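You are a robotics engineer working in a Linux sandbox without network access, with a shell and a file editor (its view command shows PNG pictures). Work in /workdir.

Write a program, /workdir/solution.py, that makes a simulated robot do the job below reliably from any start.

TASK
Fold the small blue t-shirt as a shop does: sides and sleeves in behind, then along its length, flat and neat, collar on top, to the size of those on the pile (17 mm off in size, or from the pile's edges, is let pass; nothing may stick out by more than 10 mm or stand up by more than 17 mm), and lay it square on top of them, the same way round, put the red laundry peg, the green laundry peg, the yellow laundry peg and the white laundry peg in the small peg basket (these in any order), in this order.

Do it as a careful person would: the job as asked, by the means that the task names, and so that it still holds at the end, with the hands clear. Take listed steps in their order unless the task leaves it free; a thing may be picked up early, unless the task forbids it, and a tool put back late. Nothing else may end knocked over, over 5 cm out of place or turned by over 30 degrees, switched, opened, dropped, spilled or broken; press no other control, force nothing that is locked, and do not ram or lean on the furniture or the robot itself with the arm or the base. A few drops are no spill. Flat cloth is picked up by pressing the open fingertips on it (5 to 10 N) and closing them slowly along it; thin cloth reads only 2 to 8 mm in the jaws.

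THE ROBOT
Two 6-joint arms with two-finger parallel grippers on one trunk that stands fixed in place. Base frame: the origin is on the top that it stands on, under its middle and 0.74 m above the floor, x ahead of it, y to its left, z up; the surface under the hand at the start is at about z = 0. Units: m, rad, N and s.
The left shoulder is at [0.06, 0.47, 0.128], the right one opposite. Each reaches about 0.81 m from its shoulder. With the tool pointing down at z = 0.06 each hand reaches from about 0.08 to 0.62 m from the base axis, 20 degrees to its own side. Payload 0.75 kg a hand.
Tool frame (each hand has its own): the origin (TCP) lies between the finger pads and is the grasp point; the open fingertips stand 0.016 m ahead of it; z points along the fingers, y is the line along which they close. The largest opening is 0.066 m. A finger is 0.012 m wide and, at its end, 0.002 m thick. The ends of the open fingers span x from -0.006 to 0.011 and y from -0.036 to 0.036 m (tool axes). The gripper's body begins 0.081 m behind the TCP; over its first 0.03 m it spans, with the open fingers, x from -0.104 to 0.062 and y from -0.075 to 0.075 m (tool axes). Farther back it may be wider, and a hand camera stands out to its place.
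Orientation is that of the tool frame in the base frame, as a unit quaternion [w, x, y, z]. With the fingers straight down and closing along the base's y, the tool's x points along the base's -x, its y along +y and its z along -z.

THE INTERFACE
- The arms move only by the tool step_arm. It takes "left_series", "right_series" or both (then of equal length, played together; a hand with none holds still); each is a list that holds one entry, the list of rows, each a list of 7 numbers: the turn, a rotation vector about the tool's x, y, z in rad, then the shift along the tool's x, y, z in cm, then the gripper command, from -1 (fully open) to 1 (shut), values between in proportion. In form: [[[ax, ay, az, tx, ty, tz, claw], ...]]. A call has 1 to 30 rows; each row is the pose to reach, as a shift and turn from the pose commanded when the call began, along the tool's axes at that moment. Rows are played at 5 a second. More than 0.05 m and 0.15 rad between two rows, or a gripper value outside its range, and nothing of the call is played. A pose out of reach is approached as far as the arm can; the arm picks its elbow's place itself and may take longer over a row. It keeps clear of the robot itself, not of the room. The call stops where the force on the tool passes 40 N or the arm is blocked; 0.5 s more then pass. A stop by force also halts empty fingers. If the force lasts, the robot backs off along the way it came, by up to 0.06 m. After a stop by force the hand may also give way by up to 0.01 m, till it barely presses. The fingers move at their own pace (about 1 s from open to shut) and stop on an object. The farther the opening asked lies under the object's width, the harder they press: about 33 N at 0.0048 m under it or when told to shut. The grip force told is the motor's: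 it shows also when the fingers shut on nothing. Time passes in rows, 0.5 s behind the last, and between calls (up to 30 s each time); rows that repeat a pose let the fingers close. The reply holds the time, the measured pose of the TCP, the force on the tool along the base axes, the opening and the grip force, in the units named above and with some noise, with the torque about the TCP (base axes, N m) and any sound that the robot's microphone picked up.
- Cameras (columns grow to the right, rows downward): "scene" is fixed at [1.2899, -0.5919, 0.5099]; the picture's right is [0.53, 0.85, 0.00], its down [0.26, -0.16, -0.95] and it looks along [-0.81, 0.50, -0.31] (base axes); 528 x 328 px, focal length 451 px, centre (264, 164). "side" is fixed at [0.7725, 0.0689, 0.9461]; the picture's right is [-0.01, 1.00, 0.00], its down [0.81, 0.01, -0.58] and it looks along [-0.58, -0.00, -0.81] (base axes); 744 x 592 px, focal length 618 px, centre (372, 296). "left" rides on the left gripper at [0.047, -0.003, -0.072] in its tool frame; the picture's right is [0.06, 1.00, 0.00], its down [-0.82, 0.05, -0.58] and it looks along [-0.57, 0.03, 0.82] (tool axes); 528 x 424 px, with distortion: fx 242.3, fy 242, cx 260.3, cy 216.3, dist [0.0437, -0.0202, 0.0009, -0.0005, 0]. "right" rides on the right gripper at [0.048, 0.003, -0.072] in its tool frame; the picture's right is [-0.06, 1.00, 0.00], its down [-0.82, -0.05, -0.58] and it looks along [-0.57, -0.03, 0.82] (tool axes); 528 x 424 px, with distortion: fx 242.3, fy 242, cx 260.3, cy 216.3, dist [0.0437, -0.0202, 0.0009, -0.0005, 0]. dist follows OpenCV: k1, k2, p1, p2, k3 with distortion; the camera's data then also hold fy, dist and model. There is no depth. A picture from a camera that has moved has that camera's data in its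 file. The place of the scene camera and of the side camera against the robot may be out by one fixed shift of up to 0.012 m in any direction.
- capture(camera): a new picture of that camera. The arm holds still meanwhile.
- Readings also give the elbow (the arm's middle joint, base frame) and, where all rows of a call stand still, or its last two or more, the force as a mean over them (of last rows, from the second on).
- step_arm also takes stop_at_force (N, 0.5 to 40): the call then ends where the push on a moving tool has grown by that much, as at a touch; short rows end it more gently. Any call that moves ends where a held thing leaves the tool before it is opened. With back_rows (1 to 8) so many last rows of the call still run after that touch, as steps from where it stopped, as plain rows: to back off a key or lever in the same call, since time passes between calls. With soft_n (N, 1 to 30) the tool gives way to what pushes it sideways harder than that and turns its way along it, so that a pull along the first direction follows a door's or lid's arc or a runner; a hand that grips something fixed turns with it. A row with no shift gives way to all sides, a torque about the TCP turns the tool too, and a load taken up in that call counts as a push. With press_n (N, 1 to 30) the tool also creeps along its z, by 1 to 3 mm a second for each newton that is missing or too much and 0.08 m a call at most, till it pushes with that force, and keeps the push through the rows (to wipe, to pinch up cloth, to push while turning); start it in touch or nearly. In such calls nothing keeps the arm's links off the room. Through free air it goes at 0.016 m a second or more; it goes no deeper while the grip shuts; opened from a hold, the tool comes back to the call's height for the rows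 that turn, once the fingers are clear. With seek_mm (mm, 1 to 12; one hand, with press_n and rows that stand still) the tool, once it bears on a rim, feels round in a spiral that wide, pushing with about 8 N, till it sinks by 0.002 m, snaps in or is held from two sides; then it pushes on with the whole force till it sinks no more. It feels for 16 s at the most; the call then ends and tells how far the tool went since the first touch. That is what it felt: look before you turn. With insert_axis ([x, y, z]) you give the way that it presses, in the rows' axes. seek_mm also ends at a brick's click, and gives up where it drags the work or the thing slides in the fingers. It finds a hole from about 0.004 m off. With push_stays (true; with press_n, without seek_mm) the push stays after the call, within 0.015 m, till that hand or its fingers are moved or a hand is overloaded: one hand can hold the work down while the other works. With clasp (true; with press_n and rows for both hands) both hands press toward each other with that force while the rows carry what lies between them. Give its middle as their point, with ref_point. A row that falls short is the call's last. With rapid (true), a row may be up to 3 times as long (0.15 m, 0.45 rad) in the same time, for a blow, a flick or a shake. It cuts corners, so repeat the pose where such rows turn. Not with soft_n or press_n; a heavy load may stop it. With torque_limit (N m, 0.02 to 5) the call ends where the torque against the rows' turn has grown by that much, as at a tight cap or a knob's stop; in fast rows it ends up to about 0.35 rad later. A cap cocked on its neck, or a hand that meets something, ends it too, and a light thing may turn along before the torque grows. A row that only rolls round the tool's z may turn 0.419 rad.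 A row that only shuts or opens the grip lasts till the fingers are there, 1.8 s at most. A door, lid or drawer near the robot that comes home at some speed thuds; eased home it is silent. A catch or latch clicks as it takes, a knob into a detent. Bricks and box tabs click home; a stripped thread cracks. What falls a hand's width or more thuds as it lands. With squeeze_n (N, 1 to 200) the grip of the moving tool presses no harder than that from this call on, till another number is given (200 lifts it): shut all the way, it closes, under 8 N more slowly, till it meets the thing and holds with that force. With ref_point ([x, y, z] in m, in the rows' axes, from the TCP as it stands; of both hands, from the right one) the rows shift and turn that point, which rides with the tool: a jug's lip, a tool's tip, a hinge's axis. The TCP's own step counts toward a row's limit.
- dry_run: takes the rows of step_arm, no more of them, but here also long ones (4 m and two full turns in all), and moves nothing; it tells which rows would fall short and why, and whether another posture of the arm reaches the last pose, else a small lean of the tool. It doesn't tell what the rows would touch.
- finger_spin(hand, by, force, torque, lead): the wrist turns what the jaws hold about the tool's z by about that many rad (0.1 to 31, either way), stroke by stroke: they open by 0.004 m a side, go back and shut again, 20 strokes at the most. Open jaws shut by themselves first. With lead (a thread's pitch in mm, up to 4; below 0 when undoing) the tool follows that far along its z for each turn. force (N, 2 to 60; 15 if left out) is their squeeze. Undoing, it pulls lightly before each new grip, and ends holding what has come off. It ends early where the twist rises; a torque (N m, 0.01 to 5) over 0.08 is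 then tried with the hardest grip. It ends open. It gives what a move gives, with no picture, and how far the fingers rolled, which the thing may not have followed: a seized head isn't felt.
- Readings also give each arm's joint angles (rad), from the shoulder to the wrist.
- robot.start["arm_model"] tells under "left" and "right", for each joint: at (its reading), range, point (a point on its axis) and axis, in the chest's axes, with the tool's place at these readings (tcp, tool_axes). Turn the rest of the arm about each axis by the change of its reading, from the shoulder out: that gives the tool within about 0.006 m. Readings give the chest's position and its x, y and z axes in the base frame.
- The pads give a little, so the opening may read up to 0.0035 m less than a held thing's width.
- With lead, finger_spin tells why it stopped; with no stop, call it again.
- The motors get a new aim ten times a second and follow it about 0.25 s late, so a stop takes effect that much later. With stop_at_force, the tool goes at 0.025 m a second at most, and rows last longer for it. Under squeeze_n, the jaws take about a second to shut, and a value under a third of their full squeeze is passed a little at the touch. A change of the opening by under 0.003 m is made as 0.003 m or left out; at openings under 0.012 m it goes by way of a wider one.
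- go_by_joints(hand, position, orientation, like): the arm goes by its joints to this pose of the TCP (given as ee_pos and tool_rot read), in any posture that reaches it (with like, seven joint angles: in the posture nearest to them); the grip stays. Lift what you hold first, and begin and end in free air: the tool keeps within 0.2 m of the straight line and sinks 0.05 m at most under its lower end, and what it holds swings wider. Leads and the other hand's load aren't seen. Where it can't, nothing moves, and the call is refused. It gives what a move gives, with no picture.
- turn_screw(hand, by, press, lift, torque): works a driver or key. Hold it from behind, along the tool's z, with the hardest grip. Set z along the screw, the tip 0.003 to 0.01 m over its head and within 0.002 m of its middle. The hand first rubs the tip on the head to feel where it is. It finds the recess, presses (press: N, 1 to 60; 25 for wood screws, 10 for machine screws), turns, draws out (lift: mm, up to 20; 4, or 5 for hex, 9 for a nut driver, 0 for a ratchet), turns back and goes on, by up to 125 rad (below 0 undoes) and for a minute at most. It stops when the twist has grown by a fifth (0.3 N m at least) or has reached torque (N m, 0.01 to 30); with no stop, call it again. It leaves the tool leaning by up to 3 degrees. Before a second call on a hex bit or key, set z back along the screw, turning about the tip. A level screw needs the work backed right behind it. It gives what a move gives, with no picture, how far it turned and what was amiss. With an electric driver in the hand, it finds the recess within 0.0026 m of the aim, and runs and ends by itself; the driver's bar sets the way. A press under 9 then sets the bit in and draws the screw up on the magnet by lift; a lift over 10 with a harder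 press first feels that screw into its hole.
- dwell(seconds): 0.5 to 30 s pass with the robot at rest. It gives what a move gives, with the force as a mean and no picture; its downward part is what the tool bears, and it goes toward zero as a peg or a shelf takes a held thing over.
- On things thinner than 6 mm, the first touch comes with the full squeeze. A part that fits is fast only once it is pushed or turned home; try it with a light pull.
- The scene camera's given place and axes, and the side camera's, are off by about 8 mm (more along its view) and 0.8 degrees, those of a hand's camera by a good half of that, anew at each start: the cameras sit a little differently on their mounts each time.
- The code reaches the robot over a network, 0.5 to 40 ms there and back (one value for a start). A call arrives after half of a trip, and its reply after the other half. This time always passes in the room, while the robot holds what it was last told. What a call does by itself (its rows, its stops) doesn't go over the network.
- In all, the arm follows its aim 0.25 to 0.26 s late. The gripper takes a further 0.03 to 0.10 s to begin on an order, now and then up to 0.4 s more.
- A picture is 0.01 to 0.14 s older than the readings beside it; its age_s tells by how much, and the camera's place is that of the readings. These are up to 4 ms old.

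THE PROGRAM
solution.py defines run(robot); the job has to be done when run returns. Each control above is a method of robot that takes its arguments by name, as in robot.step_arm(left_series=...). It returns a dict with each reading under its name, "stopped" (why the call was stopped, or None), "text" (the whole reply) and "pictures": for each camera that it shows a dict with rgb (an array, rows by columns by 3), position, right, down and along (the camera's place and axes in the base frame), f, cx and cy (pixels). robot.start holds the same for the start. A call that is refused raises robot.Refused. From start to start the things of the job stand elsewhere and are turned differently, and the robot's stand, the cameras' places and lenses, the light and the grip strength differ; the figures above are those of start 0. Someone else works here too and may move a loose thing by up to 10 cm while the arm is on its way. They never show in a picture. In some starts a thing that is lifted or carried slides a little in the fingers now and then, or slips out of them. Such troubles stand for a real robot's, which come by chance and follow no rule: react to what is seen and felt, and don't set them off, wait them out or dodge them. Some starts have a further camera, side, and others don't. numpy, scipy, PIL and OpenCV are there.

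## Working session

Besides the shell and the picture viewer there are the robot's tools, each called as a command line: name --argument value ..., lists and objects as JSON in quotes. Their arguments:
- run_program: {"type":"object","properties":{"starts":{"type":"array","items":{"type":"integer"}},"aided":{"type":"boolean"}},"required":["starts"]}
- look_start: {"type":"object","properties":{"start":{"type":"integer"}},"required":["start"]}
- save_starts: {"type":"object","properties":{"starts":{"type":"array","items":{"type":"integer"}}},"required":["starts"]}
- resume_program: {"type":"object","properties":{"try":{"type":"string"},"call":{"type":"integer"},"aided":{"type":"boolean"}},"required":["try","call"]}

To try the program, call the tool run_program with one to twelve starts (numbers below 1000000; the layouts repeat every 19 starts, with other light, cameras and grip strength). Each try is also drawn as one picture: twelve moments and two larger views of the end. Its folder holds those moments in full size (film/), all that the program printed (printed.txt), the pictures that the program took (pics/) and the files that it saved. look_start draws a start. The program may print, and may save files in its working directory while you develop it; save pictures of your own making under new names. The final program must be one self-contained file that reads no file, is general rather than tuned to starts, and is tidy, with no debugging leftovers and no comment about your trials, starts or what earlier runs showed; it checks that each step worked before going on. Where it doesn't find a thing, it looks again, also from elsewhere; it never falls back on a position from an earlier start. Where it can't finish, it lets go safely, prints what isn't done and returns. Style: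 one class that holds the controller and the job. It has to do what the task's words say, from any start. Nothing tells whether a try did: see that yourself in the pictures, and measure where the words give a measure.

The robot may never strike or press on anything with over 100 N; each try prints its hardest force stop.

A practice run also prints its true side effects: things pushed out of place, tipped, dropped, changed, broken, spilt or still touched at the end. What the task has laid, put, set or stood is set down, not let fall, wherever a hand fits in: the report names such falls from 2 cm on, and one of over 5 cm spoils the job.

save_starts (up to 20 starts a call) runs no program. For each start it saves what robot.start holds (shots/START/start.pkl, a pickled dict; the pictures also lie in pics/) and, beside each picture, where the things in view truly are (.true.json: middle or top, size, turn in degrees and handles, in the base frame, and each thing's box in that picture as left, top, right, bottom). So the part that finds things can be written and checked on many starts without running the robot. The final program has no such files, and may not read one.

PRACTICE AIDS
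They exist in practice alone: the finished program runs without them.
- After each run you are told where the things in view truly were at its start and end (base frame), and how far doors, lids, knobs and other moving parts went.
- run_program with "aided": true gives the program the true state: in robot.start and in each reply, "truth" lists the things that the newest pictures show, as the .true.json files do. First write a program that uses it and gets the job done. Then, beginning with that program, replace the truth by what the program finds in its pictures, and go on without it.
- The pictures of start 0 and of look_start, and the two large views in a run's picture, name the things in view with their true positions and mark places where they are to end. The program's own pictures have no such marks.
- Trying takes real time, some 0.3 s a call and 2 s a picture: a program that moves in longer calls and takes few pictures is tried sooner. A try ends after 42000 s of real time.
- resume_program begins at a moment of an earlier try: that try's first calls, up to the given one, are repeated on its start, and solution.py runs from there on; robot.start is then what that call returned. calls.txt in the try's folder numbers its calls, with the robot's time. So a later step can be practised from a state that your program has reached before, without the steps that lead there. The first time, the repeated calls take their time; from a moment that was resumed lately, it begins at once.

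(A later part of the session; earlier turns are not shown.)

```bash
cd /workdir; cat dev/parts/b_vis.py
```

```text
# ------------------------------------------------------------------ cameras

def project(view, points):
    """Pixel coordinates of points; those behind or far beside the camera land outside."""
    c = (points - view["position"].astype(np.float32)) @ view["axes"].astype(np.float32)
    x, y = (c[..., i] / np.maximum(c[..., 2], 1e-3) for i in (0, 1))
    k1, k2, p1, p2, k3 = map(float, view["dist"])
    r2 = np.minimum(x * x + y * y, 2.5)
    gain = 1 + r2 * (k1 + r2 * (k2 + r2 * k3))
    u = x * gain + 2 * p1 * x * y + p2 * (r2 + 2 * x * x)
    v = y * gain + p1 * (r2 + 2 * y * y) + 2 * p2 * x * y
    return np.stack([view["cx"] - 0.5 + view["f"] * u, view["cy"] - 0.5 + view["fy"] * v], -1).astype(np.float32)


def grid(xs, ys, z):
    x, y = np.meshgrid(xs.astype(np.float32), ys.astype(np.float32), indexing="ij")
    return np.stack([x, y, np.full_like(x, z)], -1)


def top_view(view, z=0.0, xs=MAP_X, ys=MAP_Y):
    """A picture laid on the plane at height z, and the cells of it that the fingers leave clear."""
    uv = project(view, grid(xs, ys, z))
    picture, clear = (cv2.remap(view[layer], uv, None, cv2.INTER_LINEAR) for layer in ("rgb", "clear"))
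    return picture, clear > 250


def mosaic(views, z):
    """One top view from many, each cell from the views that are nearest to it."""
    points, total, weight = grid(MAP_X, MAP_Y, z), 0.0, 1e-12
    for view in views:
        picture, seen = top_view(view, z)
        ray = view["position"].astype(np.float32) - points
        w = seen * (0.4 * ray[..., 2] / (ray ** 2).sum(-1)) ** 6
        total, weight = total + w[..., None] * picture, weight + w
    return np.where(weight[..., None] > 1e-9, total / weight[..., None], WOOD).astype(np.uint8)


def place_of(rows, cols):
    """Table coordinates of cells of the top view."""
    return np.stack([MAP_X[0] + CELL * np.asarray(rows), MAP_Y[0] + CELL * np.asarray(cols)], -1)


def points_of(mask):
    return place_of(*np.nonzero(mask))


def value_at(image, xy):
    cells = (np.asarray(xy) - (MAP_X[0], MAP_Y[0])) / CELL
    return ndimage.map_coordinates(image, np.moveaxis(cells, -1, 0), order=1, mode="nearest")


def disc(radius):
    n = 2 * max(int(round(radius / CELL)), 1) + 1
    return cv2.getStructuringElement(cv2.MORPH_ELLIPSE, (n, n))


def grown(mask, radius):
    """A mask widened by a radius, or narrowed by a negative one."""
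    return (cv2.dilate if radius > 0 else cv2.erode)(mask.astype(np.uint8), disc(abs(radius))) > 0


def largest(mask):
    count, labels, stats, _ = cv2.connectedComponentsWithStats(mask.astype(np.uint8))
    return labels == 1 + np.argmax(stats[1:, cv2.CC_STAT_AREA]) if count > 1 else mask


def near(xy, radius):
    return (MAP_X[:, None] - xy[0]) ** 2 + (MAP_Y - xy[1]) ** 2 < radius ** 2


# ------------------------------------------------------------------- colour

def chroma(rgb, blur=0.0):
    """Red and blue against green, as logarithms; the light's strength drops out of them."""
    rgb = np.asarray(rgb, np.float32)
    light = np.log((cv2.GaussianBlur(rgb, (0, 0), blur) if blur else rgb) + 3)
    return light[..., [0, 2]] - light[..., 1:2]


def is_wood(rgb):
    return (np.linalg.norm(chroma(rgb, 1.5) - chroma(WOOD), axis=-1) < 0.13) & (rgb[..., 0] > 35)


def is_blue(rgb):
    """The blue shirt, with the red of its print."""
    red, blue = np.moveaxis(chroma(rgb, 1.0), -1, 0)
    cloth = (red < 0) & grown(grown((red < -0.15) & (blue > -0.2), -0.003), 0.009)
    return cloth | grown(grown((red > 0.65) & (blue > -0.15), -0.003), 0.006)


def is_yellow(rgb):
    red, blue = np.moveaxis(chroma(rgb, 1.0), -1, 0)
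    return grown(grown((red + blue < -0.35) & (red > -0.1) & (rgb[..., 0] > 110), -0.004), 0.004)


def texture(rgb):
    """A picture's fine pattern, with even contrast."""
    light = np.log(rgb.astype(np.float32) + 8)
    fine = cv2.GaussianBlur(light, (0, 0), 0.7) - cv2.GaussianBlur(light, (0, 0), 4)
    return fine / np.sqrt(cv2.GaussianBlur((fine * fine).sum(-1), (0, 0), 4) + 1e-4)[..., None]


def table_pixels(view):
    picture, seen = top_view(view, 0, np.arange(0.08, 0.46, 0.006), np.arange(-0.5, 0.6, 0.006))
    return picture[seen].astype(np.float32)


def colour_cast(views):
    """The gains that give the table, the commonest colour in one camera's views, its own colour."""
    pixels = np.vstack([table_pixels(view) for view in views])
    tints = chroma(pixels)
    common = np.median(tints, 0)
    for radius in (0.3, 0.2, 0.1, 0.1):
        close = np.linalg.norm(tints - common, axis=1) < radius
        common = np.median(tints[close], 0)
    return WOOD / np.median(pixels[close], 0)


def balanced(view, gains):
    """The view with colour cast and exposure evened out."""
    pixels = table_pixels(view) * gains
    wood = pixels[np.linalg.norm(chroma(pixels) - chroma(WOOD), axis=1) < 0.12]
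    exposure = WOOD[1] / np.median(wood[:, 1]) if len(wood) > 100 else 1
    return dict(view, rgb=np.clip(view["rgb"] * gains * exposure, 0, 255).astype(np.uint8))


def clear_of_fingers(views):
    """The part of a hand camera's picture that the open fingers do not hide."""
    light = np.percentile([view["rgb"].max(2) for view in views], 70, axis=0)
    dark = (light < 0.62 * np.percentile(light, 75)).astype(np.uint8)
    fingers = cv2.morphologyEx(dark, cv2.MORPH_OPEN, np.ones((3, 3)))
    return 255 * (cv2.dilate(fingers, np.ones((9, 9))) == 0).astype(np.uint8)


# -------------------------------------------------------------- calibration

def table_features(view):
    """Keypoints of a view's top view: where they seem to lie, their descriptors,
    and whether they are on bare table."""
    picture, seen = top_view(view)
    bare = grown(is_wood(picture), -0.012)
    grey = cv2.cvtColor(picture, cv2.COLOR_RGB2GRAY)
    sift = cv2.SIFT_create(contrastThreshold=0.008, edgeThreshold=12)
    detected = sift.detect(grey, grown(seen, -0.009).astype(np.uint8))
    found = {(round(k.pt[0]), round(k.pt[1])): k for k in detected if k.size > 2.5}
    best = sorted(found.values(), key=lambda k: -k.response)[:900]
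    keys, marks = sift.compute(grey, [cv2.KeyPoint(*k.pt, k.size, 0, k.response, k.octave) for k in best])
    if marks is None:
        return np.zeros((0, 2)), np.zeros((0, 128)), np.zeros(0, bool)
    cols, rows = np.array([k.pt for k in keys]).T - 0.25
    marks = np.sqrt(marks / np.maximum(marks.sum(1, keepdims=True), 1))
    return place_of(rows, cols), marks, bare[rows.astype(int), cols.astype(int)]


def match_views(views, gate):
    """Spots seen in two views: (view, view, on bare table) and the two camera-frame rays."""
    features = [table_features(v) for v in views]
    rays = [(np.c_[xy, np.zeros(len(xy))] - v["position"]) @ v["axes"] for v, (xy, *_) in zip(views, features)]
    pairs, seen = [], []
    for i, (xy_i, marks_i, bare) in enumerate(features):
        for j, (xy_j, marks_j, _) in enumerate(features[:i]):
            if min(len(xy_i), len(xy_j)) < 5:
                continue
            alike = marks_i @ marks_j.T * (np.linalg.norm(xy_i[:, None] - xy_j, axis=2) < gate)
            a, b = np.arange(len(xy_i)), alike.argmax(1)
            second, first = np.sort(alike, 1)[:, -2:].T
            good = (alike.argmax(0)[b] == a) & (first > 0.88) & (1 - first < 0.6 * (1 - second))
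            spread = {tuple(np.floor(xy_i[k] / 0.025)): k for k in a[good][np.argsort(first[good])]}
            if len(spread) >= 4:
                pairs += [(i, j, bare[k]) for k in spread.values()]
                seen += [(unit(rays[i][k]), unit(rays[j][b[k]])) for k in spread.values()]
    return np.array(pairs), np.array(seen)


def fit_arms(views, pairs, rays, start, scales):
    """Joint offsets and camera mount errors (12 numbers an arm) that make the views agree."""
    prior = np.tile([0.025, 0.025, 0.025, 0.07, 0.04, 0.05] + [0.004] * 3 + [0.007] * 3, 2)
    own = {h: [i for i, v in enumerate(views) if v["hand"] == h] for h in HANDS}
    q = np.array([v["joints"] for v in views])
    lens = np.array([v["lens"] for v in views])
    mount = np.array([v["mount"] for v in views])
    i, j, bare = pairs.T

    def sight_lines(x):
        centre, axes = np.zeros((len(views), 3)), np.zeros((len(views), 3, 3))
        for h, e in zip(HANDS, x.reshape(2, 12)):
            p, rot = pose_of(h, q[own[h]] + e[:6])
            centre[own[h]] = p + rot.apply(lens[own[h]] + e[6:9])
            axes[own[h]] = (rot * Rot.from_rotvec(e[9:])).as_matrix() @ mount[own[h]]
        a, b = np.einsum("nij,nj->ni", axes[i], rays[:, 0]), np.einsum("nij,nj->ni", axes[j], rays[:, 1])
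        return centre[i], a, centre[j], b

    def misfit(x, flat):
        ca, a, cb, b = sight_lines(x)
        base = ca - cb
        lever = np.sqrt((np.cross(a, base) ** 2 + np.cross(b, base) ** 2).sum(1) + 1e-12)
        skew = (np.cross(a, b) * base).sum(1) / lever
        on_table = ca - a * ca[:, 2:] / a[:, 2:] - cb
        slip = on_table / np.linalg.norm(on_table, axis=1, keepdims=True) - b
        return np.r_[skew / 0.003, slip[flat, :2].ravel() / 0.005]

    x = start.copy()
    for scale in scales:
        ca, a, cb, b = sight_lines(x)
        gap = np.linalg.norm(ca - a * ca[:, 2:] / a[:, 2:] - cb + b * cb[:, 2:] / b[:, 2:], axis=1)
        flat = np.flatnonzero((gap < 0.002 * scale) & (bare > 0))
        r = misfit(x, flat)
        jac = np.stack([(misfit(x + 1e-6 * e, flat) - r) / 1e-6 for e in np.eye(24)], 1)
        w = 0.1 / (1 + (r / scale) ** 2)
        x -= np.linalg.solve(jac.T @ (jac * w[:, None]) + np.diag(prior ** -2), jac.T @ (w * r) + x / prior ** 2)
    return x, float(np.median(np.abs(misfit(x, flat)[:len(pairs)])))


# ----------------------------------------------------------- finding things

def front_edge(picture):
    """The x at which the table ends."""
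    table = largest(grown(is_wood(picture), -0.003))[:, abs(MAP_Y) < 0.3]
    return float(np.median(MAP_X[len(MAP_X) - 1 - np.argmax(table[::-1], 0)])) + 0.003


def silhouette(views, z, test, region):
    """The largest patch in a region that passes a colour test in every view that sees it."""
    mask, known = region.copy(), False
    for view in views:
        picture, seen = top_view(view, z)
        mask &= ndimage.binary_fill_holes(test(picture) & seen) | ~seen
        known = known | seen
    return ndimage.binary_fill_holes(largest(grown(grown(mask & known, 0.004), -0.004)))


def area(mask):
    return mask.sum() * CELL ** 2


def narrowed(low, high):
    """The shirt's outline with what lies beyond two lines along it folded in."""
    loop = np.vstack([SHIRT, SHIRT[:1]])
    edge = np.vstack([np.linspace(a, b, 2 + int(np.linalg.norm(b - a) / 0.002))[:-1] for a, b in zip(loop, loop[1:])])
    kept = edge[(edge[:, 1] >= low) & (edge[:, 1] <= high)]
    loop = np.vstack([kept, kept[:1]])
    along = np.r_[0, np.cumsum(np.linalg.norm(np.diff(loop, axis=0), axis=1))]
    return np.stack([np.interp(np.arange(0, along[-1], 0.008), along, loop[:, i]) for i in (0, 1)], 1)


OUTLINE, HALF_FOLDED = narrowed(-1, 1), narrowed(-0.091, 1)
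BODY, OPEN_SIDE = abs(OUTLINE[:, 1]) < 0.159, HALF_FOLDED[:, 1] > -0.06
# The pairs of corners that the shirt can be spread by, each with the edge that joins them.
HOLDS = [(SHIRT[[0, -1]], OUTLINE[:, 0] < 0.002),
         (SHIRT[[0, 3]], (OUTLINE[:, 1] > 0.157) & (OUTLINE[:, 0] < 0.336)),
         (SHIRT[[-1, -4]], (OUTLINE[:, 1] < -0.157) & (OUTLINE[:, 0] < 0.336))]


def fit_outline(mask, outline, firm, front, mirrors=(1,)):
    """The frame in which most of an outline, above all its firm part, lies on a mask's edge, and
    how far each of its points misses that edge (NaN beyond the table, where cloth hangs down)."""
    step, half, middle = 3 * CELL, 66, np.array([SHIRT_LENGTH / 2, 0])
    coarse = cv2.blur(np.where(MAP_X[:, None] > front, 0.5, mask).astype(np.float32), (3, 3))[::3, ::3]
    found = []
    for mirror in mirrors:
        for angle in range(0, 360, 5):
            shape = np.zeros((2 * half + 1, 2 * half + 1), np.float32)
            cells = on(frame_of((0, 0), angle, mirror), *(outline - middle).T) / step + half
            cv2.fillPoly(shape, [np.round(16 * cells[:, ::-1]).astype(np.int32)], 1, shift=4)
            inner, outer = shape - cv2.erode(shape, disc(3 * CELL)), cv2.dilate(shape, disc(3 * CELL)) - shape
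            kernel = inner / inner.sum() - outer / outer.sum() + 0.3 * shape / shape.sum()
            _, score, _, (col, row) = cv2.minMaxLoc(cv2.filter2D(coarse, -1, kernel, borderType=cv2.BORDER_CONSTANT))
            found.append((score, *place_of(3 * row, 3 * col), angle, mirror))
    *pose, mirror = max(found)[1:]
    distance = CELL * (ndimage.distance_transform_edt(~mask) - ndimage.distance_transform_edt(mask))

    def misses(pose):
        return value_at(distance, on(frame_of(pose[:2], pose[2], mirror), *(outline - middle).T))

    pose = np.array(pose)
    on_table = on(frame_of(pose[:2], pose[2], mirror), *(outline - middle).T)[:, 0] < front - 0.005
    nudges = np.diag([0.002, 0.002, 0.5])
    for scale in (0.012, 0.008, 0.005, 0.004, 0.004, 0.004):
        miss = misses(pose)
        slope = np.stack([(misses(pose + d) - misses(pose - d)) / (2 * d.sum()) for d in nudges], 1)
        weight = on_table * np.where(firm, 1, 0.3) / (1 + (miss / scale) ** 2)
        pose -= np.linalg.lstsq(slope * weight[:, None], miss * weight, rcond=None)[0]
    frame = frame_of(pose[:2], pose[2], mirror)
    frame[2] = on(frame, *-middle)
    return frame, np.where(on_table, misses(pose), np.nan)


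def agreement(misses, part=True, tolerance=0.009):
    """The share of a part of a fitted outline that lies on the cloth's edge."""
    chosen = misses[part & ~np.isnan(misses)]
    return float(np.mean(abs(chosen) < tolerance)) if len(chosen) else 0.0


def half_folded(mask, front, leeway=1.0):
    """The frame of a shirt that lies flat with its near side folded over, or None."""
    frame, misses = fit_outline(mask, HALF_FOLDED, OPEN_SIDE, front, (1, -1))
    fold = misses[(HALF_FOLDED[:, 1] < -0.083) & (abs(HALF_FOLDED[:, 0] - 0.19) < 0.17)]
    flat = agreement(misses, OPEN_SIDE, 0.012 * leeway) > 0.78 and frame[1][0] > 0.8
    return frame if flat and abs(fold).max() < 0.022 * leeway and np.ptp(fold) < 0.028 * leeway else None


def edge_toward(points, start, way, band=0.004):
    """Where the cloth ends on the line from a point along a direction."""
    s, t = local(frame_of(start, heading(way)), points).T
    if not (abs(t) < band).any():
        raise Hitch("the cloth is not where it was expected")
    return start + unit(way) * s[abs(t) < band].max()


def tip_toward(points, way):
    """The cloth's farthest tip in a direction, and the way it points."""
    close = points[np.linalg.norm(points - points[np.argmax(points @ way)], axis=1) < 0.04]
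    tip = close[np.argsort(close @ way)[-12:]].mean(0)
    return tip, unit(tip - points[np.linalg.norm(points - tip, axis=1) < 0.045].mean(0))


def bluntness(points, tip):
    """The share of a circle round a tip that the cloth fills."""
    return (np.linalg.norm(points - tip, axis=1) < 0.045).sum() * CELL ** 2 / (np.pi * 0.045 ** 2)


def front_tips(points):
    """The tips that have hung free while the cloth was laid out, the sharpest and foremost first."""
    tips = [tip_toward(points, way) for way in direction(np.arange(-70, 71, 10))]
    tips = [(tip, side) for tip, side in tips if tip[0] > points[:, 0].min() + 0.13]
    return sorted(tips, key=lambda found: 0.4 * bluntness(points, found[0]) - found[0][0])


def free_corners(frame, misses, points):
    """The holds whose two corners are seen lying free: their marks, tips and the ways these point.
    Cloth that has been stretched lies askew, so the corners may be well off the fitted outline."""
    middle = on(frame, SHIRT_LENGTH / 2, 0)
    for marks, edge in HOLDS:
        places, sleeved = on(frame, *marks.T), marks[1, 0] > 0
        close = [points[np.linalg.norm(points - place, axis=1) < 0.11] for place in places]
        telling = np.linalg.norm(OUTLINE - marks[1], axis=1) < 0.11 if sleeved else edge
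        if min(map(len, close)) < 150 or agreement(misses, telling, 0.02) < 0.75 or agreement(misses, edge, 0.04) < 0.7:
            continue
        tips, sides = np.stack([tip_toward(c, unit(place - middle)) for c, place in zip(close, places)], 1)
        length = np.linalg.norm(tips[0] - tips[1]) / np.linalg.norm(marks[0] - marks[1])
        sharp = max(bluntness(points, tip) for tip in tips) < 0.42
        if sharp and np.linalg.norm(tips - places, axis=1).max() < 0.09 and 0.88 < length < 1.08:
            yield marks, tips, sides


def box_of(points, angle, leeway=45):
    """The tightest rectangle round points that heads about along an angle:
    a frame at its middle, and its length and width."""
    def limits(turn):
        return np.percentile(local(frame_of((0, 0), turn), points[::3]), [1, 99], axis=0)

    angle = min(angle + np.arange(-leeway, leeway + 0.1, 0.5), key=lambda turn: np.prod(np.diff(limits(turn), axis=0)))
    frame = frame_of((0, 0), angle)
    low, high = np.percentile(local(frame, points), [0.05, 99.95], axis=0)
    return frame_of(on(frame, *(low + high) / 2), angle), high - low + CELL


def midline(points, frame, along):
    """A frame turned and shifted onto the line midway between the two sides of points, at places along it."""
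    sides = [[edge_toward(points, on(frame, s, 0), out) for s in along] for out in (frame[1], -frame[1])]
    slope, offset = np.polyfit(*local(frame, np.mean(sides, 0)).T, 1)
    return frame_of(on(frame, 0, offset), heading(frame[0]) + np.degrees(slope))


def rectangle_of(points, angle):
    """Like `box_of`, for something nearly square: it heads along the line midway between its sides."""
    frame, size = box_of(points, angle)
    return box_of(points, heading(midline(points, frame, np.linspace(-0.3, 0.4, 15) * size[0])[0]), 0)


def print_on(views, mask, z):
    """The places inside a mask that show the red and orange of a shirt's print."""
    picture = mosaic(views, z)
    warm = (chroma(picture, 1.0)[..., 0] > 0.2) & (picture[..., 0] > 120)
    return points_of(warm & ~is_wood(picture) & grown(mask, -0.008))


def relief(views, middle, floor):
    """Heights of the top view's cells round a spot, found by where the views agree."""
    rows, cols = (np.flatnonzero(abs(axis - c) < 0.16) for axis, c in zip((MAP_X, MAP_Y), middle))
    levels, misfits = floor + np.arange(-0.003, 0.06, 0.0015), []
    for z in levels:
        pictures, seen = zip(*(top_view(view, z, MAP_X[rows], MAP_Y[cols]) for view in views))
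        grain, seen = np.array([texture(p) for p in pictures]), np.array([grown(s, -0.008) for s in seen])[..., None]
        count = seen.sum(0)
        scatter = ((grain - (grain * seen).sum(0) / np.maximum(count, 1)) ** 2 * seen).sum(0) / np.maximum(count - 1, 1)
        misfits.append(cv2.GaussianBlur(np.where(count[..., 0] > 1, scatter.sum(-1), 1), (0, 0), 4))
    heights = np.full((len(MAP_X), len(MAP_Y)), np.nan)
    best = levels[cv2.medianBlur(np.argmin(misfits, 0).astype(np.uint8), 9)]
    sure = (np.min(misfits, 0) < 0.45) & (best - ndimage.minimum_filter(best, 7) < 0.008)
    heights[np.ix_(rows, cols)] = np.where(grown(sure, -0.0045), best, np.nan)
    return heights


def ledge_of(points, frame, length, out):
    """How far the folded shirt's lower half shows beside the upper on one side: the step
    where the hem ends, less the slope that the rounded shoulder has before it."""
    starts = on(frame, np.arange(0.016, 0.086, 0.003) - length / 2, 0)
    side = np.array([edge_toward(points, start, out, 0.001) @ out for start in starts])
    return (side[6:] - side[2:-4] - 1.5 * np.maximum(side[2:-4] - side[:-6], 0)).max()


def measure_packet(views, mask, floor, angle):
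    """Measure the folded shirt in a mask, which heads about along an angle."""
    points = points_of(mask)
    frame, size = rectangle_of(points, angle)
    sticks_out = 0
    for out, half in ((frame[0], size[1] / 2), (frame[1], size[0] / 2), (-frame[1], size[0] / 2)):
        starts = frame[2] + np.outer(np.linspace(-0.6, 0.6, 13) * half, rotated(out, 90))
        edge = [edge_toward(points, start, out) @ out for start in starts]
        sticks_out = max(sticks_out, (points @ out).max() - np.median(edge))
    heights = np.where(grown(mask, -0.012), relief(views, frame[2], floor), np.nan)
    printed = local(frame, print_on(views, mask, floor + 0.025))
    near_fold = on(frame, size[0] / 2 - SCOOP_INSET, 0)
    holds = {h: local(frame, edge_toward(points, near_fold, SIDE[h] * frame[1])) for h in HANDS}
    print_up = len(printed) > 200 and printed[:, 0].mean() > 0
    footprint = points_of(silhouette(views, floor, is_blue, grown(mask, 0.015)))
    ledges = {h: ledge_of(footprint, frame, size[0], SIDE[h] * frame[1]) for h in HANDS}
    return Packet(frame, size, holds, heights, sticks_out, ledges, print_up)


def faults_of(packet, pile=None):
    """What is amiss with a folded shirt, and with the way it lies on a pile; empty if nothing is."""
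    spread, off = DRAG_SPREAD, 0
    if pile is not None:
        spread = 0
        off = abs(local(pile, corners(packet.frame, packet.size)) - corners(frame_of((0, 0), 0), PILE_SIZE)).max()
    checks = {"it is not of the pile's size": (abs(packet.size + (0, spread) - PILE_SIZE) > MOST_OFF).any(),
              "something sticks out": packet.sticks_out > MOST_OUT,
              "its halves are not in line": pile is not None and max(packet.ledges.values()) > MOST_OUT,
              "something stands up": np.nanmax(packet.heights) - np.nanmedian(packet.heights) > MOST_UP,
              "its front is not on top": not packet.print_up,
              "it is not square on the pile": off > MOST_OFF}
    return ", ".join(fault for fault, found in checks.items() if found)


def find_peg(picture, colour, region, ground=WOOD):
    """Middle and heading of the bar of a peg's colour that stands out best in a region, or None."""
    tint, own = chroma(picture, 0.7) - chroma(ground), np.array(PEG_COLOURS[colour]) - chroma(ground)
    share = tint @ own / (own @ own)
    stray = np.linalg.norm(tint - share[..., None] * own, axis=-1)
    alike = np.clip(2 * share - 0.4, 0, 1) * (stray < 0.06 + 0.3 * share * np.linalg.norm(own))
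    alike *= picture[..., 0] > 135 if colour == "white" else picture.max(-1) > 50
    coarse, best = cv2.blur(alike.astype(np.float32), (2, 2))[::2, ::2], (0.22, None)
    offsets = 2 * CELL * np.stack(np.mgrid[-20:21, -20:21], -1)
    for angle in range(0, 180, 10):
        s, t = np.moveaxis(abs(local(frame_of((0, 0), angle), offsets)), -1, 0)
        body = (s < PEG_LENGTH / 2) & (t < PEG_WIDTH / 2)
        around = (s < PEG_LENGTH / 2 + 0.018) & (t < 0.03) & ((s > PEG_LENGTH / 2 + 0.006) | (t > 0.015))
        score = cv2.filter2D(coarse, -1, (body / body.sum() - 2.5 * around / around.sum()).astype(np.float32))
        _, top, _, (col, row) = cv2.minMaxLoc(score * region[::2, ::2])
        if top > best[0]:
            best = top, frame_of(place_of(2 * row, 2 * col), angle)
    if best[1] is None:
        return None
    points = points_of(alike > 0.4)
    points = points[(abs(local(best[1], points)) < (PEG_LENGTH / 2 + 0.012, 0.017)).all(1)]
    axis = np.linalg.eigh(np.cov(points.T))[1][:, 1]
    along = (points - points.mean(0)) @ axis
    return points.mean(0) + axis * np.percentile(along, [1, 99]).mean(), heading(axis)


def find_basket(picture, region):
    """The middle of the wicker basket's rim in a top view at the rim's height, or None."""
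    red, blue = np.moveaxis(chroma(picture, 1.5) - chroma(WOOD), -1, 0)
    wicker = np.clip(-blue / 0.2, 0, 1) * (abs(red) < 0.2) * ~grown(is_yellow(picture) & (picture[..., 0] > 190), 0.01)
    radius = np.hypot(*np.mgrid[-28:29, -28:29]) * 3 * CELL
    inner, outer = (radius > 0.06) & (radius < BASKET_RADIUS), (radius > BASKET_RADIUS + 0.005) & (radius < 0.12)
    score = cv2.filter2D(wicker[::3, ::3].astype(np.float32), -1, inner / inner.sum() - outer / outer.sum())
    _, top, _, (col, row) = cv2.minMaxLoc(score * region[::3, ::3])
    if top < 0.4:
        return None
    middle, rays, radii = place_of(3 * row, 3 * col), direction(np.arange(0, 360, 5)), np.arange(0.07, 0.116, 0.001)
    for _ in range(2):
        profile = value_at(wicker, middle + radii[:, None, None] * rays)
        rim = radii[np.argmin(ndimage.gaussian_filter1d(profile, 2, axis=0, order=1), 0)]
        good = abs(rim - np.median(rim)) < 0.01
        middle = middle + np.linalg.lstsq(np.c_[rays, np.ones(len(rays))][good], rim[good], rcond=None)[0][:2]
    return middle
```

```bash
cd /workdir; sed -n 1,110p dev/parts/a_geo.py; cat runs/041_start186/solution.py
```

```text
"""Fold the blue t-shirt, lay it on the pile, then put the pegs in the basket."""

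from collections import namedtuple
from contextlib import suppress
from itertools import zip_longest

import cv2
import numpy as np
from scipy import ndimage
from scipy.spatial.transform import Rotation as Rot

# The robot. Hand positions are those of the fingertips; angles are in degrees, joints in radians.
LEFT, RIGHT = "left", "right"
HANDS = (LEFT, RIGHT)
SIDE = {LEFT: 1, RIGHT: -1}
SHOULDER = {h: np.array([0.06, 0.47 * SIDE[h], 0.128]) for h in HANDS}
FINGERTIP = 0.016
UPPER_ARM, FOREARM, HAND_LENGTH = 0.306, 0.300, 0.1997 + FINGERTIP
FRICTION = np.array([0.004, 0.015, 0.008, 0.003, 0.004, 0.006])  # how far each joint trails
SAG = np.array([0, 0.008, 0.004, 0, 0.008, 0])
STIFFNESS = 2500  # N/m at the fingertips
FULL_OPENING = 0.066
MOST_ROLL = 125
MAST_RADIUS, FOOT_RADIUS = 0.03, 0.11
LENS = np.array([0.047, 0, -0.072 - FINGERTIP])  # the hand camera's place in the tool's axes
HAND_BALLS = np.array([[0, 0.055, -0.11, 0.026], [0, -0.055, -0.11, 0.026], [-0.075, 0, -0.115, 0.034],
                       [0.045, 0, -0.10, 0.02], [0, 0, -0.12, 0.04], [0, 0, -0.17, 0.04], [0, 0, -0.216, 0.04]])
UP = np.array([0.0, 0.0, 1.0])
DOWN = Rot.from_matrix(np.diag([-1.0, 1.0, -1.0]))

# Poses for looking, as x, y, z, roll and outward lean of the left hand; the right hand mirrors them.
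OVERLOOK = (0.27, 0.20, 0.44, 158, 44)
STAND_BY = (0.30, 0.36, 0.265, 0, 0)
TOUR = ((0.30, 0.22, 0.265, 0, 0), (0.25, 0.25, 0.175, -20, -12), (0.28, 0.18, 0.185, -80, 10),
        (0.33, 0.35, 0.285, -150, 20), (0.245, 0.175, 0.385, -158, 32), (0.36, 0.20, 0.185, -158, 10),
        (0.38, 0.42, 0.245, -60, 0), (0.30, 0.18, 0.285, 70, 10), (0.34, 0.15, 0.175, 100, 15),
        (0.255, 0.165, 0.225, 158, 35), (0.30, 0.34, 0.345, 158, 25), (0.245, 0.195, 0.405, 158, 32))

# The top view of the table: rows run along x, columns along y.
CELL = 0.0015
MAP_X = np.arange(-0.20, 0.68, CELL)
MAP_Y = np.arange(-0.66, 0.78, CELL)
WOOD = np.array([150.0, 110.0, 75.0])  # every picture is balanced so that the table has this colour
WICKER = np.array([153.0, 116.0, 66.0])

# The shirt, measured along it from the hem (s) and across it from its middle (t).
HALF_SHIRT = np.array([(0, 0.158), (0.26, 0.158), (0.25, 0.18), (0.335, 0.232), (0.39, 0.15), (0.436, 0.05)])
SHIRT = np.vstack([HALF_SHIRT, [(0.428, 0)], HALF_SHIRT[::-1] * (1, -1)])
SHIRT_LENGTH = 0.436
PILE_SIZE, PILE_TOP, PILE_EDGE = np.array([0.229, 0.189]), 0.042, 0.033
MOST_OFF, MOST_OUT, MOST_UP = 0.015, 0.0095, 0.014  # what is let pass: off in size or place, out, up
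NEAT_LEDGE = 0.0055  # how far the lower half may show beside the upper before that is put right

# Spreading and folding it.
MOST_ROUNDS, MOST_MOVES = 6, 20
BITE, DEEPER = 0.021, 0.008  # how much of an edge a pinch takes, and how much more after a miss
FOLD_GRIPS, FOLD_LINES = np.array([0.028, 0.39]), np.array([0.088, 0.079])  # where the first side is folded
CREASE_GAP = 0.17  # between the side folds; their rounding adds to the width
TURN_GRIPS, SHOULDER_GRIP = np.array([0.045, 0.405]), (0.392, 0.066)
LENGTH_SLACK = 0.023  # what the rounding of the last fold takes from the length
FOLD_ARC = ((0.065, 0.08, 0.4), (0.22, 0.12, 0.65), (0.475, 0.13, 0.9), (0.755, 0.1, 1),
            (0.82, 0.082, 1), (0.91, 0.06, 1), (1, 0.028, 1))  # share of the way, height, share of the lean

# Drawing it onto the pile.
SCOOP, SCOOP_LEAN, SCOOP_INSET, SCOOP_PIN = 0.026, 30, 0.036, 0.01
ALL_LAYERS = 0.00445  # the least that the jaws read on both halves of the folded shirt
DRAG_LAG, DRAG_SKEW, DRAG_SPREAD = 0.008, 0.4, 0.011  # how the shirt trails, swings and widens on the way
DRAG_ARC = ((0, 0.07), (0.12, 0.105), (0.3, 0.115), (0.5, 0.115),
            (0.7, 0.1), (0.85, 0.08), (0.95, 0.068))  # share of the way, height

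# Pushing the pile.
PUSH_MIDDLE, PUSH_DEPTH = np.array([-0.004, 0]), np.array([0.125, 0.093])  # where the fingertips meet it
PUSH_TURN = 300  # how far a push can turn it in a metre
PUSH_CLEARANCE, PUSH_RISE = 0.0025, 0.006  # the fingertips' height over the table, and how far they may ride up
PUSH_LEANS = (24, 28, 20, 32, 16, 36, 40, 44, 48, 12)

# Pegs and basket, and where they wait while the shirt needs the room.
PEG_LENGTH, PEG_WIDTH, PEG_TOP = 0.076, 0.016, 0.013
PEG_COLOURS = {"red": (0.88, -0.22), "green": (-0.3, -0.53), "yellow": (0.25, -0.92), "white": (0.06, -0.11)}
PEG_LIMIT = -0.372
BASKET_RADIUS, BASKET_TOP, BASKET_FLOOR = 0.093, 0.05, 0.006
BASKET_PARK, BASKET_LANE = np.array([-0.08, -0.21]), np.array([0.06, -0.21])


# The folded shirt as it is seen. Its frame's first axis runs from the collar to the fold.
Packet = namedtuple("Packet", "frame size holds heights sticks_out ledges print_up")


class Hitch(Exception):
    """A step has not worked; it may when tried again."""


class Spoilt(Hitch):
    """The folding has to start afresh."""


# ---------------------------------------------------------------- geometry

def unit(v):
    return np.asarray(v, float) / max(np.linalg.norm(v), 1e-9)


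def heading(v):
    return np.degrees(np.arctan2(v[1], v[0]))


def direction(degrees):
    return np.stack([np.cos(np.radians(degrees)), np.sin(np.radians(degrees))], -1)


import sys; sys.path.insert(0,'/workdir/dev')
from devx import *
class X(Dev):
    def make_neat(s,spot,pile=None):
        if pile is None: return super().make_neat(spot)
        s.packet=s.attempt(s.smooth,spot,PILE_TOP); print('RESULT',faults_of(s.packet,pile) or 'ok'); s.story.append('='+(faults_of(s.packet,pile) or 'ok'))
    def shove(s,packet,by):
        f=packet.frame; a=heading(f[0])
        s.travel({h:(at(on(f,-.06,.13*SIDE[h]),.2),tool(a-90*SIDE[h],28*direction(a-90*SIDE[h]))) for h in HANDS},hold=0)
        s.touch_down({h:(at(on(f,.06-packet.size[0]/2,.062*SIDE[h]),PILE_TOP+.012),tool(a-90*SIDE[h],28*direction(a-90*SIDE[h]))) for h in HANDS},.024,5)
        s.follow(s.moved(HANDS,at(by*f[1],0)),speed=.005,hold=1,trimmed=True,press_n=3); s.follow(s.moved(HANDS,.09*UP),trimmed=True)
        for h in HANDS: s.resync(h)
        s.follow({h:(at(on(f,-.06,.15*SIDE[h]),.2),) for h in HANDS})
def run(robot):
    c=X(robot); c.cap=7500
    def job():
        c.attempt(c.calibrate); c.make_room(); c.attempt(c.fold_and_stack,tries=2,afresh=True)
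        by=.018*(1 if c.start%2 else -1); print('SHOVE',by); c.shove(c.packet,by); c.make_neat(c.pile[2],c.pile); c.stand_by(LEFT)
    c.go(job)
```

```bash
cd /workdir; for s in 186 187 188 189 190 191; do echo == $s; grep -E "see_packet|see_middle|RESULT|SHOVE|line_up|flatten" runs/041_start$s/log.txt | grep -v ">>" | cut -c1-170; done
```

```text
== 186
<< see_middle1 [115,12]
<< see_packet1 Pframe[165,13]@0.8 [233,171] heights[23,30,39,58,58] out2 ledges[4,76] True
<< see_packet2 Pframe[164,12]@0.7 [237,170] heights[20,24,33,45,46] out2 ledges[3,50] True
<< see_packet3 Pframe[164,12]@0.7 [237,170] heights[20,24,33,39,40] out2 ledges[3,51] True
<< see_packet4 Pframe[164,11]@1.4 [237,171] heights[20,24,32,39,42] out2 ledges[3,53] True
<< see_middle2 [115,13]
!! see_packet5: Spoilt the folded shirt is not of the pile's size
== 187
<< see_middle1 [132,7]
<< see_packet1 Pframe[174,7]@-1.3 [233,170] heights[20,26,34,42,44] out3 ledges[6,3] True
<< see_packet2 Pframe[173,6]@-0.5 [233,171] heights[18,26,30,33,34] out1 ledges[6,1] True
<< see_packet3 Pframe[173,5]@-0.6 [232,173] heights[20,26,28,32,33] out2 ledges[5,1] True
<< see_packet4 Pframe[173,5]@-0.7 [232,173] heights[20,26,30,32,33] out2 ledges[5,1] True
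<< see_packet5 Pframe[435,5]@0.3 [238,191] heights[57,64,69,75,78] out7 ledges[0,2] True
<< line_up1 False
#453 SNAP line_up1 c[447,9,54] top0.078 open0.28 oc[[370,-33,49],[371,38,46],[374,-33,59],[436,35,56]] n[0.327,-0.008,0.043]
<< see_packet6 Pframe[435,4]@0.4 [237,192] heights[58,64,69,70,72] out8 ledges[0,0] True
RESULT ok
SHOVE 0.018
<< see_packet7 Pframe[433,10]@-1.6 [240,186] heights[56,63,68,69,70] out3 ledges[2,3] True
<< line_up2 False
#495 SNAP line_up2 c[446,13,54] top0.073 open0.28 oc[[371,-24,50],[371,40,46],[373,-26,60],[435,38,57]] n[0.327,-0.002,0.043]
RESULT it is not square on the pile
== 188
<< see_middle1 [132,-17]
<< see_packet1 Pframe[181,-13]@5.2 [238,181] heights[24,30,36,39,40] out4 ledges[6,12] True
<< see_packet2 Pframe[180,-13]@5.0 [239,182] heights[21,26,30,33,34] out2 ledges[5,12] True
<< see_packet3 Pframe[180,-12]@4.7 [239,182] heights[21,26,30,32,32] out3 ledges[3,12] True
<< see_packet4 Pframe[180,-12]@4.5 [239,183] heights[21,26,30,32,32] out2 ledges[4,12] True
<< see_packet5 Pframe[447,-10]@-0.4 [235,192] heights[58,64,70,74,78] out5 ledges[9,1] True
<< line_up1 True
#483 SNAP line_up1 c[454,-12,54] top0.074 open0.28 oc[[374,-46,47],[378,34,52],[444,35,50],[397,49,57]] n[0.336,-0.02,0.043]
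<< see_packet6 Pframe[447,-9]@-1.2 [235,196] heights[58,63,69,70,75] out6 ledges[5,4] True
<< line_up2 False
#495 SNAP line_up2 c[454,-12,54] top0.074 open0.28 oc[[374,-46,47],[378,34,52],[444,35,50],[397,49,57]] n[0.336,-0.02,0.043]
<< see_packet7 Pframe[447,-9]@-1.3 [234,196] heights[58,63,68,70,72] out7 ledges[5,4] True
RESULT ok
SHOVE -0.018
<< see_packet8 Pframe[445,-13]@1.6 [236,191] heights[60,66,72,75,75] out5 ledges[3,4] True
<< line_up3 False
#540 SNAP line_up3 c[453,-16,54] top0.073 open0.28 oc[[374,-48,48],[378,27,52],[443,30,51],[396,38,56]] n[0.334,-0.027,0.043]
RESULT ok
== 189
<< see_middle1 [132,14]
<< see_packet1 Pframe[185,14]@-5.6 [227,173] heights[23,30,39,44,44] out2 ledges[2,3] True
<< see_packet2 Pframe[185,13]@-5.1 [226,174] heights[21,27,33,34,36] out2 ledges[2,2] True
<< see_packet3 Pframe[185,14]@-5.6 [227,174] heights[21,24,30,32,32] out2 ledges[1,2] True
<< see_packet4 Pframe[185,14]@-5.5 [227,174] heights[21,26,32,33,33] out2 ledges[1,2] True
<< see_packet5 Pframe[189,15]@-5.0 [227,175] heights[21,24,32,33,34] out5 ledges[1,2] True
<< see_packet6 Pframe[450,11]@2.2 [230,184] heights[60,66,74,76,78] out9 ledges[0,0] True
<< line_up1 False
#496 SNAP line_up1 c[460,6,55] top0.078 open0.26 oc[[378,-20,58],[386,31,48],[399,-37,65],[485,11,47]] n[0.344,-0.012,0.043]
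<< see_packet7 Pframe[450,10]@2.4 [230,185] heights[62,66,72,74,75] out9 ledges[-1,2] True
RESULT ok
SHOVE 0.018
<< see_packet8 Pframe[448,15]@-0.1 [230,182] heights[60,64,72,75,76] out6 ledges[2,1] True
<< line_up2 False
#546 SNAP line_up2 c[460,9,54] top0.075 open0.26 oc[[379,-11,55],[386,32,47],[397,-29,64],[486,12,47]] n[0.343,-0.002,0.043]
<< see_packet9 Pframe[449,14]@0.3 [228,184] heights[60,64,70,74,74] out6 ledges[0,3] True
RESULT ok
== 190
<< see_middle1 [132,-16]
<< see_packet1 Pframe[179,-11]@3.3 [238,180] heights[24,28,38,42,42] out3 ledges[1,16] True
<< see_packet2 Pframe[178,-11]@3.3 [240,181] heights[21,27,32,36,36] out3 ledges[1,14] True
<< see_packet3 Pframe[178,-11]@3.0 [239,184] heights[21,26,30,32,32] out4 ledges[1,11] True
<< see_packet4 Pframe[178,-10]@3.1 [239,184] heights[20,26,28,30,30] out4 ledges[2,11] True
<< see_packet5 Pframe[437,-8]@0.5 [241,190] heights[58,63,69,74,75] out5 ledges[0,5] True
<< line_up1 False
#473 SNAP line_up1 c[456,-9,54] top0.076 open0.29 oc[[373,-51,49],[408,19,55],[406,-57,53],[402,48,65]] n[0.332,-0.014,0.043]
<< see_packet6 Pframe[438,-7]@0.4 [238,190] heights[57,63,68,69,70] out6 ledges[1,6] True
RESULT ok
SHOVE -0.018
<< see_packet7 Pframe[436,-13]@2.7 [242,187] heights[57,64,69,72,72] out4 ledges[1,2] True
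<< line_up2 False
#526 SNAP line_up2 c[455,-14,53] top0.072 open0.29 oc[[374,-59,48],[408,12,56],[406,-63,52],[400,38,61]] n[0.332,-0.023,0.043]
RESULT ok
== 191
<< see_middle1 [132,4]
<< see_packet1 Pframe[194,3]@3.9 [215,177] heights[21,27,34,48,49] out3 ledges[2,1] True
<< see_packet2 Pframe[186,2]@4.0 [229,178] heights[16,24,30,34,34] out3 ledges[8,1] True
<< see_packet3 Pframe[186,-3]@3.1 [227,182] heights[16,23,27,28,32] out6 ledges[9,1] True
<< see_packet4 Pframe[186,-3]@3.1 [226,182] heights[16,23,27,28,33] out6 ledges[8,1] True
<< see_packet5 Pframe[446,-4]@3.0 [227,192] heights[60,66,72,78,81] out10 ledges[1,-1] True
<< line_up1 False
#525 SNAP line_up1 c[451,-3,54] top0.078 open0.27 oc[[369,-35,50],[367,23,49],[410,-69,59],[439,-64,50]] n[0.333,0.008,0.043]
<< see_packet6 Pframe[446,-5]@3.1 [228,192] heights[60,64,70,75,76] out9 ledges[1,-1] True
<< see_packet7 Pframe[446,-5]@2.7 [227,193] heights[57,63,69,72,74] out10 ledges[1,-1] True
RESULT something sticks out
SHOVE 0.018
<< see_packet8 Pframe[445,2]@0.5 [228,193] heights[58,63,70,76,78] out10 ledges[0,1] True
<< line_up2 False
#595 SNAP line_up2 c[450,2,53] top0.075 open0.28 oc[[368,-29,49],[365,30,49],[407,-59,55],[439,-57,50]] n[0.33,0.017,0.043]
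<< see_packet9 Pframe[445,1]@1.2 [227,194] heights[58,64,70,75,75] out8 ledges[1,0] True
RESULT ok
```

```bash
cd /workdir; for s in 192 193 194 195 196 197; do echo == $s; grep -E "see_packet|see_middle|RESULT|SHOVE|line_up" runs/041_start$s/log.txt | grep -v -E ">>|SNAP" | cut -c1-150; done; cat dev/t52.py; cat dev/rec.py
```

```text
== 192
<< see_middle1 [131,10]
<< see_packet1 Pframe[176,12]@1.1 [231,171] heights[24,32,36,42,44] out2 ledges[6,3] True
<< see_packet2 Pframe[177,10]@0.8 [232,173] heights[21,26,30,32,33] out2 ledges[7,3] True
<< see_packet3 Pframe[177,10]@0.7 [232,174] heights[21,26,30,33,33] out2 ledges[6,3] True
<< see_packet4 Pframe[437,12]@-0.1 [235,188] heights[60,66,72,80,80] out9 ledges[1,2] True
<< line_up1 False
<< see_packet5 Pframe[437,11]@-0.3 [232,189] heights[60,64,69,72,74] out7 ledges[0,2] True
RESULT ok
SHOVE -0.018
<< see_packet6 Pframe[436,5]@2.2 [231,184] heights[60,66,72,75,75] out6 ledges[3,2] True
<< line_up2 False
RESULT ok
== 193
<< see_middle1 [131,24]
<< see_packet1 Pframe[183,22]@0.0 [229,190] heights[18,24,33,39,40] out4 ledges[19,3] True
<< see_packet2 Pframe[185,21]@0.0 [225,194] heights[18,24,30,32,32] out3 ledges[21,4] True
<< see_middle2 [132,-7]
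<< see_packet3 Pframe[178,-10]@0.1 [226,174] heights[21,28,39,42,44] out3 ledges[7,8] True
<< see_packet4 Pframe[179,-11]@-0.3 [227,175] heights[20,26,28,33,38] out2 ledges[9,7] True
<< see_packet5 Pframe[180,-10]@0.3 [226,175] heights[20,24,27,28,30] out2 ledges[7,8] True
<< see_packet6 Pframe[180,-10]@0.5 [226,176] heights[20,24,28,30,30] out2 ledges[9,8] True
<< see_packet7 Pframe[446,-8]@1.1 [220,183] heights[62,66,69,70,74] out6 ledges[7,0] True
<< line_up1 True
<< see_packet8 Pframe[447,-6]@0.7 [219,180] heights[60,66,69,70,72] out4 ledges[7,3] True
<< line_up2 True
<< see_packet9 Pframe[447,-6]@0.6 [219,180] heights[60,64,70,74,75] out3 ledges[4,5] True
<< line_up3 False
RESULT ok
SHOVE 0.018
<< see_packet10 Pframe[446,-2]@-2.3 [220,179] heights[60,66,72,75,76] out4 ledges[0,9] True
<< line_up4 True
<< see_packet11 Pframe[446,-4]@-0.8 [217,181] heights[58,64,69,72,74] out4 ledges[0,7] True
<< line_up5 True
<< see_packet12 Pframe[444,-6]@0.0 [219,179] heights[58,64,68,69,72] out4 ledges[3,6] True
<< line_up6 True
<< see_packet13 Pframe[443,-8]@-0.0 [219,181] heights[62,66,68,69,69] out3 ledges[6,3] True
RESULT ok
== 194
<< see_middle1 [132,4]
<< see_packet1 Pframe[184,8]@0.8 [225,184] heights[23,32,44,49,49] out4 ledges[1,3] True
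<< see_packet2 Pframe[183,5]@0.2 [225,183] heights[21,27,34,38,38] out3 ledges[1,3] True
<< see_packet3 Pframe[182,5]@0.5 [225,183] heights[21,27,32,36,38] out3 ledges[1,2] True
<< see_packet4 Pframe[183,4]@0.8 [225,183] heights[21,27,32,36,39] out3 ledges[1,2] True
<< see_packet5 Pframe[182,5]@0.6 [225,184] heights[21,27,32,36,38] out4 ledges[1,2] True
<< see_packet6 Pframe[436,9]@-0.4 [231,195] heights[58,64,74,78,80] out7 ledges[0,3] True
<< line_up1 False
<< see_packet7 Pframe[434,9]@-0.4 [234,195] heights[58,63,68,70,70] out4 ledges[0,4] True
RESULT ok
SHOVE -0.018
<< see_packet8 Pframe[432,4]@3.2 [238,193] heights[58,63,68,70,72] out4 ledges[-1,2] True
<< line_up2 False
RESULT ok
== 195
!! see_middle1: Hitch the cloth is not where it was expected
<< see_middle2 [132,2]
<< see_packet1 Pframe[184,10]@0.5 [225,181] heights[24,32,39,45,45] out2 ledges[16,0] True
<< see_packet2 Pframe[183,10]@-0.3 [227,183] heights[23,28,33,36,38] out2 ledges[15,1] True
<< see_packet3 Pframe[182,8]@0.2 [229,187] heights[23,27,32,33,33] out6 ledges[15,0] True
<< see_packet4 Pframe[183,7]@0.7 [229,186] heights[23,27,32,33,33] out5 ledges[15,0] True
<< see_packet5 Pframe[437,11]@2.0 [232,201] heights[58,64,70,76,78] out11 ledges[22,0] True
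<< line_up1 True
<< see_packet6 Pframe[435,16]@-2.5 [237,193] heights[58,64,72,76,78] out9 ledges[8,1] True
<< line_up2 True
<< see_packet7 Pframe[436,17]@-2.5 [235,190] heights[58,66,72,76,78] out8 ledges[11,1] True
<< line_up3 True
<< see_packet8 Pframe[435,17]@-2.3 [235,189] heights[57,64,72,76,78] out7 ledges[8,4] True
<< see_packet9 Pframe[434,17]@-2.3 [235,190] heights[57,64,69,70,72] out6 ledges[8,6] True
RESULT it is not square on the pile
SHOVE 0.018
<< see_packet10 Pframe[434,20]@-4.9 [238,185] heights[58,64,70,74,74] out8 ledges[3,5] True
<< line_up4 False
RESULT it is not square on the pile
== 196
<< see_middle1 [132,-10]
<< see_packet1 Pframe[179,-7]@5.8 [224,176] heights[24,28,33,36,42] out2 ledges[0,10] True
<< see_packet2 Pframe[178,-7]@6.2 [227,178] heights[23,27,30,33,36] out2 ledges[0,8] True
<< see_packet3 Pframe[179,-7]@5.8 [227,178] heights[23,26,28,30,32] out2 ledges[2,8] True
<< see_packet4 Pframe[179,-7]@5.9 [227,177] heights[23,26,28,30,30] out2 ledges[2,6] True
<< see_packet5 Pframe[434,-5]@0.5 [232,185] heights[62,66,70,74,75] out8 ledges[0,2] True
<< line_up1 False
RESULT ok
SHOVE -0.018
<< see_packet6 Pframe[434,-11]@3.0 [232,186] heights[62,66,69,70,72] out9 ledges[1,1] True
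<< line_up2 False
RESULT ok
== 197
<< see_middle1 [131,16]
<< see_packet1 Pframe[178,17]@1.9 [232,171] heights[20,30,38,40,40] out3 ledges[4,5] True
<< see_packet2 Pframe[183,18]@2.4 [233,169] heights[20,26,32,34,39] out2 ledges[7,2] True
<< see_packet3 Pframe[185,17]@3.7 [231,172] heights[20,26,32,33,34] out2 ledges[8,1] True
<< see_packet4 Pframe[185,17]@4.2 [231,172] heights[20,26,30,33,33] out3 ledges[7,0] True
<< see_packet5 Pframe[185,17]@4.1 [231,171] heights[20,24,30,32,33] out2 ledges[6,1] True
<< see_packet6 Pframe[440,16]@2.0 [232,186] heights[60,68,75,78,78] out8 ledges[6,2] True
<< line_up1 True
<< see_packet7 Pframe[440,17]@1.4 [232,185] heights[60,68,75,78,81] out6 ledges[3,2] True
<< line_up2 False
<< see_packet8 Pframe[440,17]@1.7 [232,184] heights[60,68,72,75,75] out8 ledges[4,2] True
RESULT ok
SHOVE 0.018
<< see_packet9 Pframe[440,23]@-1.4 [235,179] heights[58,66,74,76,76] out6 ledges[2,1] True
<< line_up3 False
<< see_packet10 Pframe[440,22]@-0.9 [232,180] heights[60,66,72,74,75] out5 ledges[2,1] True
RESULT it is not square on the pile
import re,glob,ast,numpy as np
for run in sorted(glob.glob('/workdir/runs/03[78]*')):
    L=open(run+'/log.txt').read().splitlines(); fr=None
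    for i,l in enumerate(L):
        if l.startswith('<< turn_strip'): fr=l.split('frame')[1]
        if 'SNAP turn_strip' in l: a=l; ia=i
        if 'SNAP fold_length' in l:
            g=lambda l:(np.array(ast.literal_eval(l.split(' oc')[1].split(' n')[0])),1000*np.array(ast.literal_eval(l.split(' n')[-1])))
            (c0,n0),(c1,n1)=g(a),g(l)
            st=[x for x in L[ia:i] if ' step ' in x and '| l' in x and '| r' in x]; held=[x for x in st if all(float(w)<12 for w in re.findall(r' w([\d.]+)',x))]
            pk=next((x for x in L[i:] if x.startswith('<< see_packet') or x.startswith('!! see_packet')),'')
            print(run[-3:],'%-16s'%fr,'neck y %3.0f>%3.0f'%(n0[1],n1[1]),'hem d',(c1-c0)[:2,:2].mean(0).round().astype(int),'w',[re.findall(r' w([\d.]+)',x) for x in (held[0],held[-1])],'e',re.findall(r' e(\[.*?\])',held[-1]),pk[15:].split('heights')[0])
import pickle,glob,re,zlib,cv2,numpy as np
def read(run,cams=None,tags=None):
    out=[]
    for name in sorted(glob.glob(run+'/rec.stream*')):
        with open(name,'rb') as f:
            while 1:
                try: r=pickle.load(f)
                except Exception: break
                if (cams is None or r['cam'] in cams) and (tags is None or r['tag'] in tags):
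                    p=r.get('pic')
                    if p is not None and p['rgb'].ndim<3:
                        p['rgb']=cv2.imdecode(p['rgb'],1)[:,:,::-1].copy()
                        if 'clear' in p: p['clear']=cv2.imdecode(p['clear'],0)
                    if isinstance(r.get('mask'),bytes): r['mask']=np.frombuffer(zlib.decompress(r['mask']),np.uint8)
                    out.append(r)
    return out
def runs(g): return sorted([f[:-11] for x in g.split(',') for f in glob.glob('/workdir/runs/'+x+'/rec.stream')],key=lambda f:[int(x) for x in re.findall(r'\d+',f)])
```

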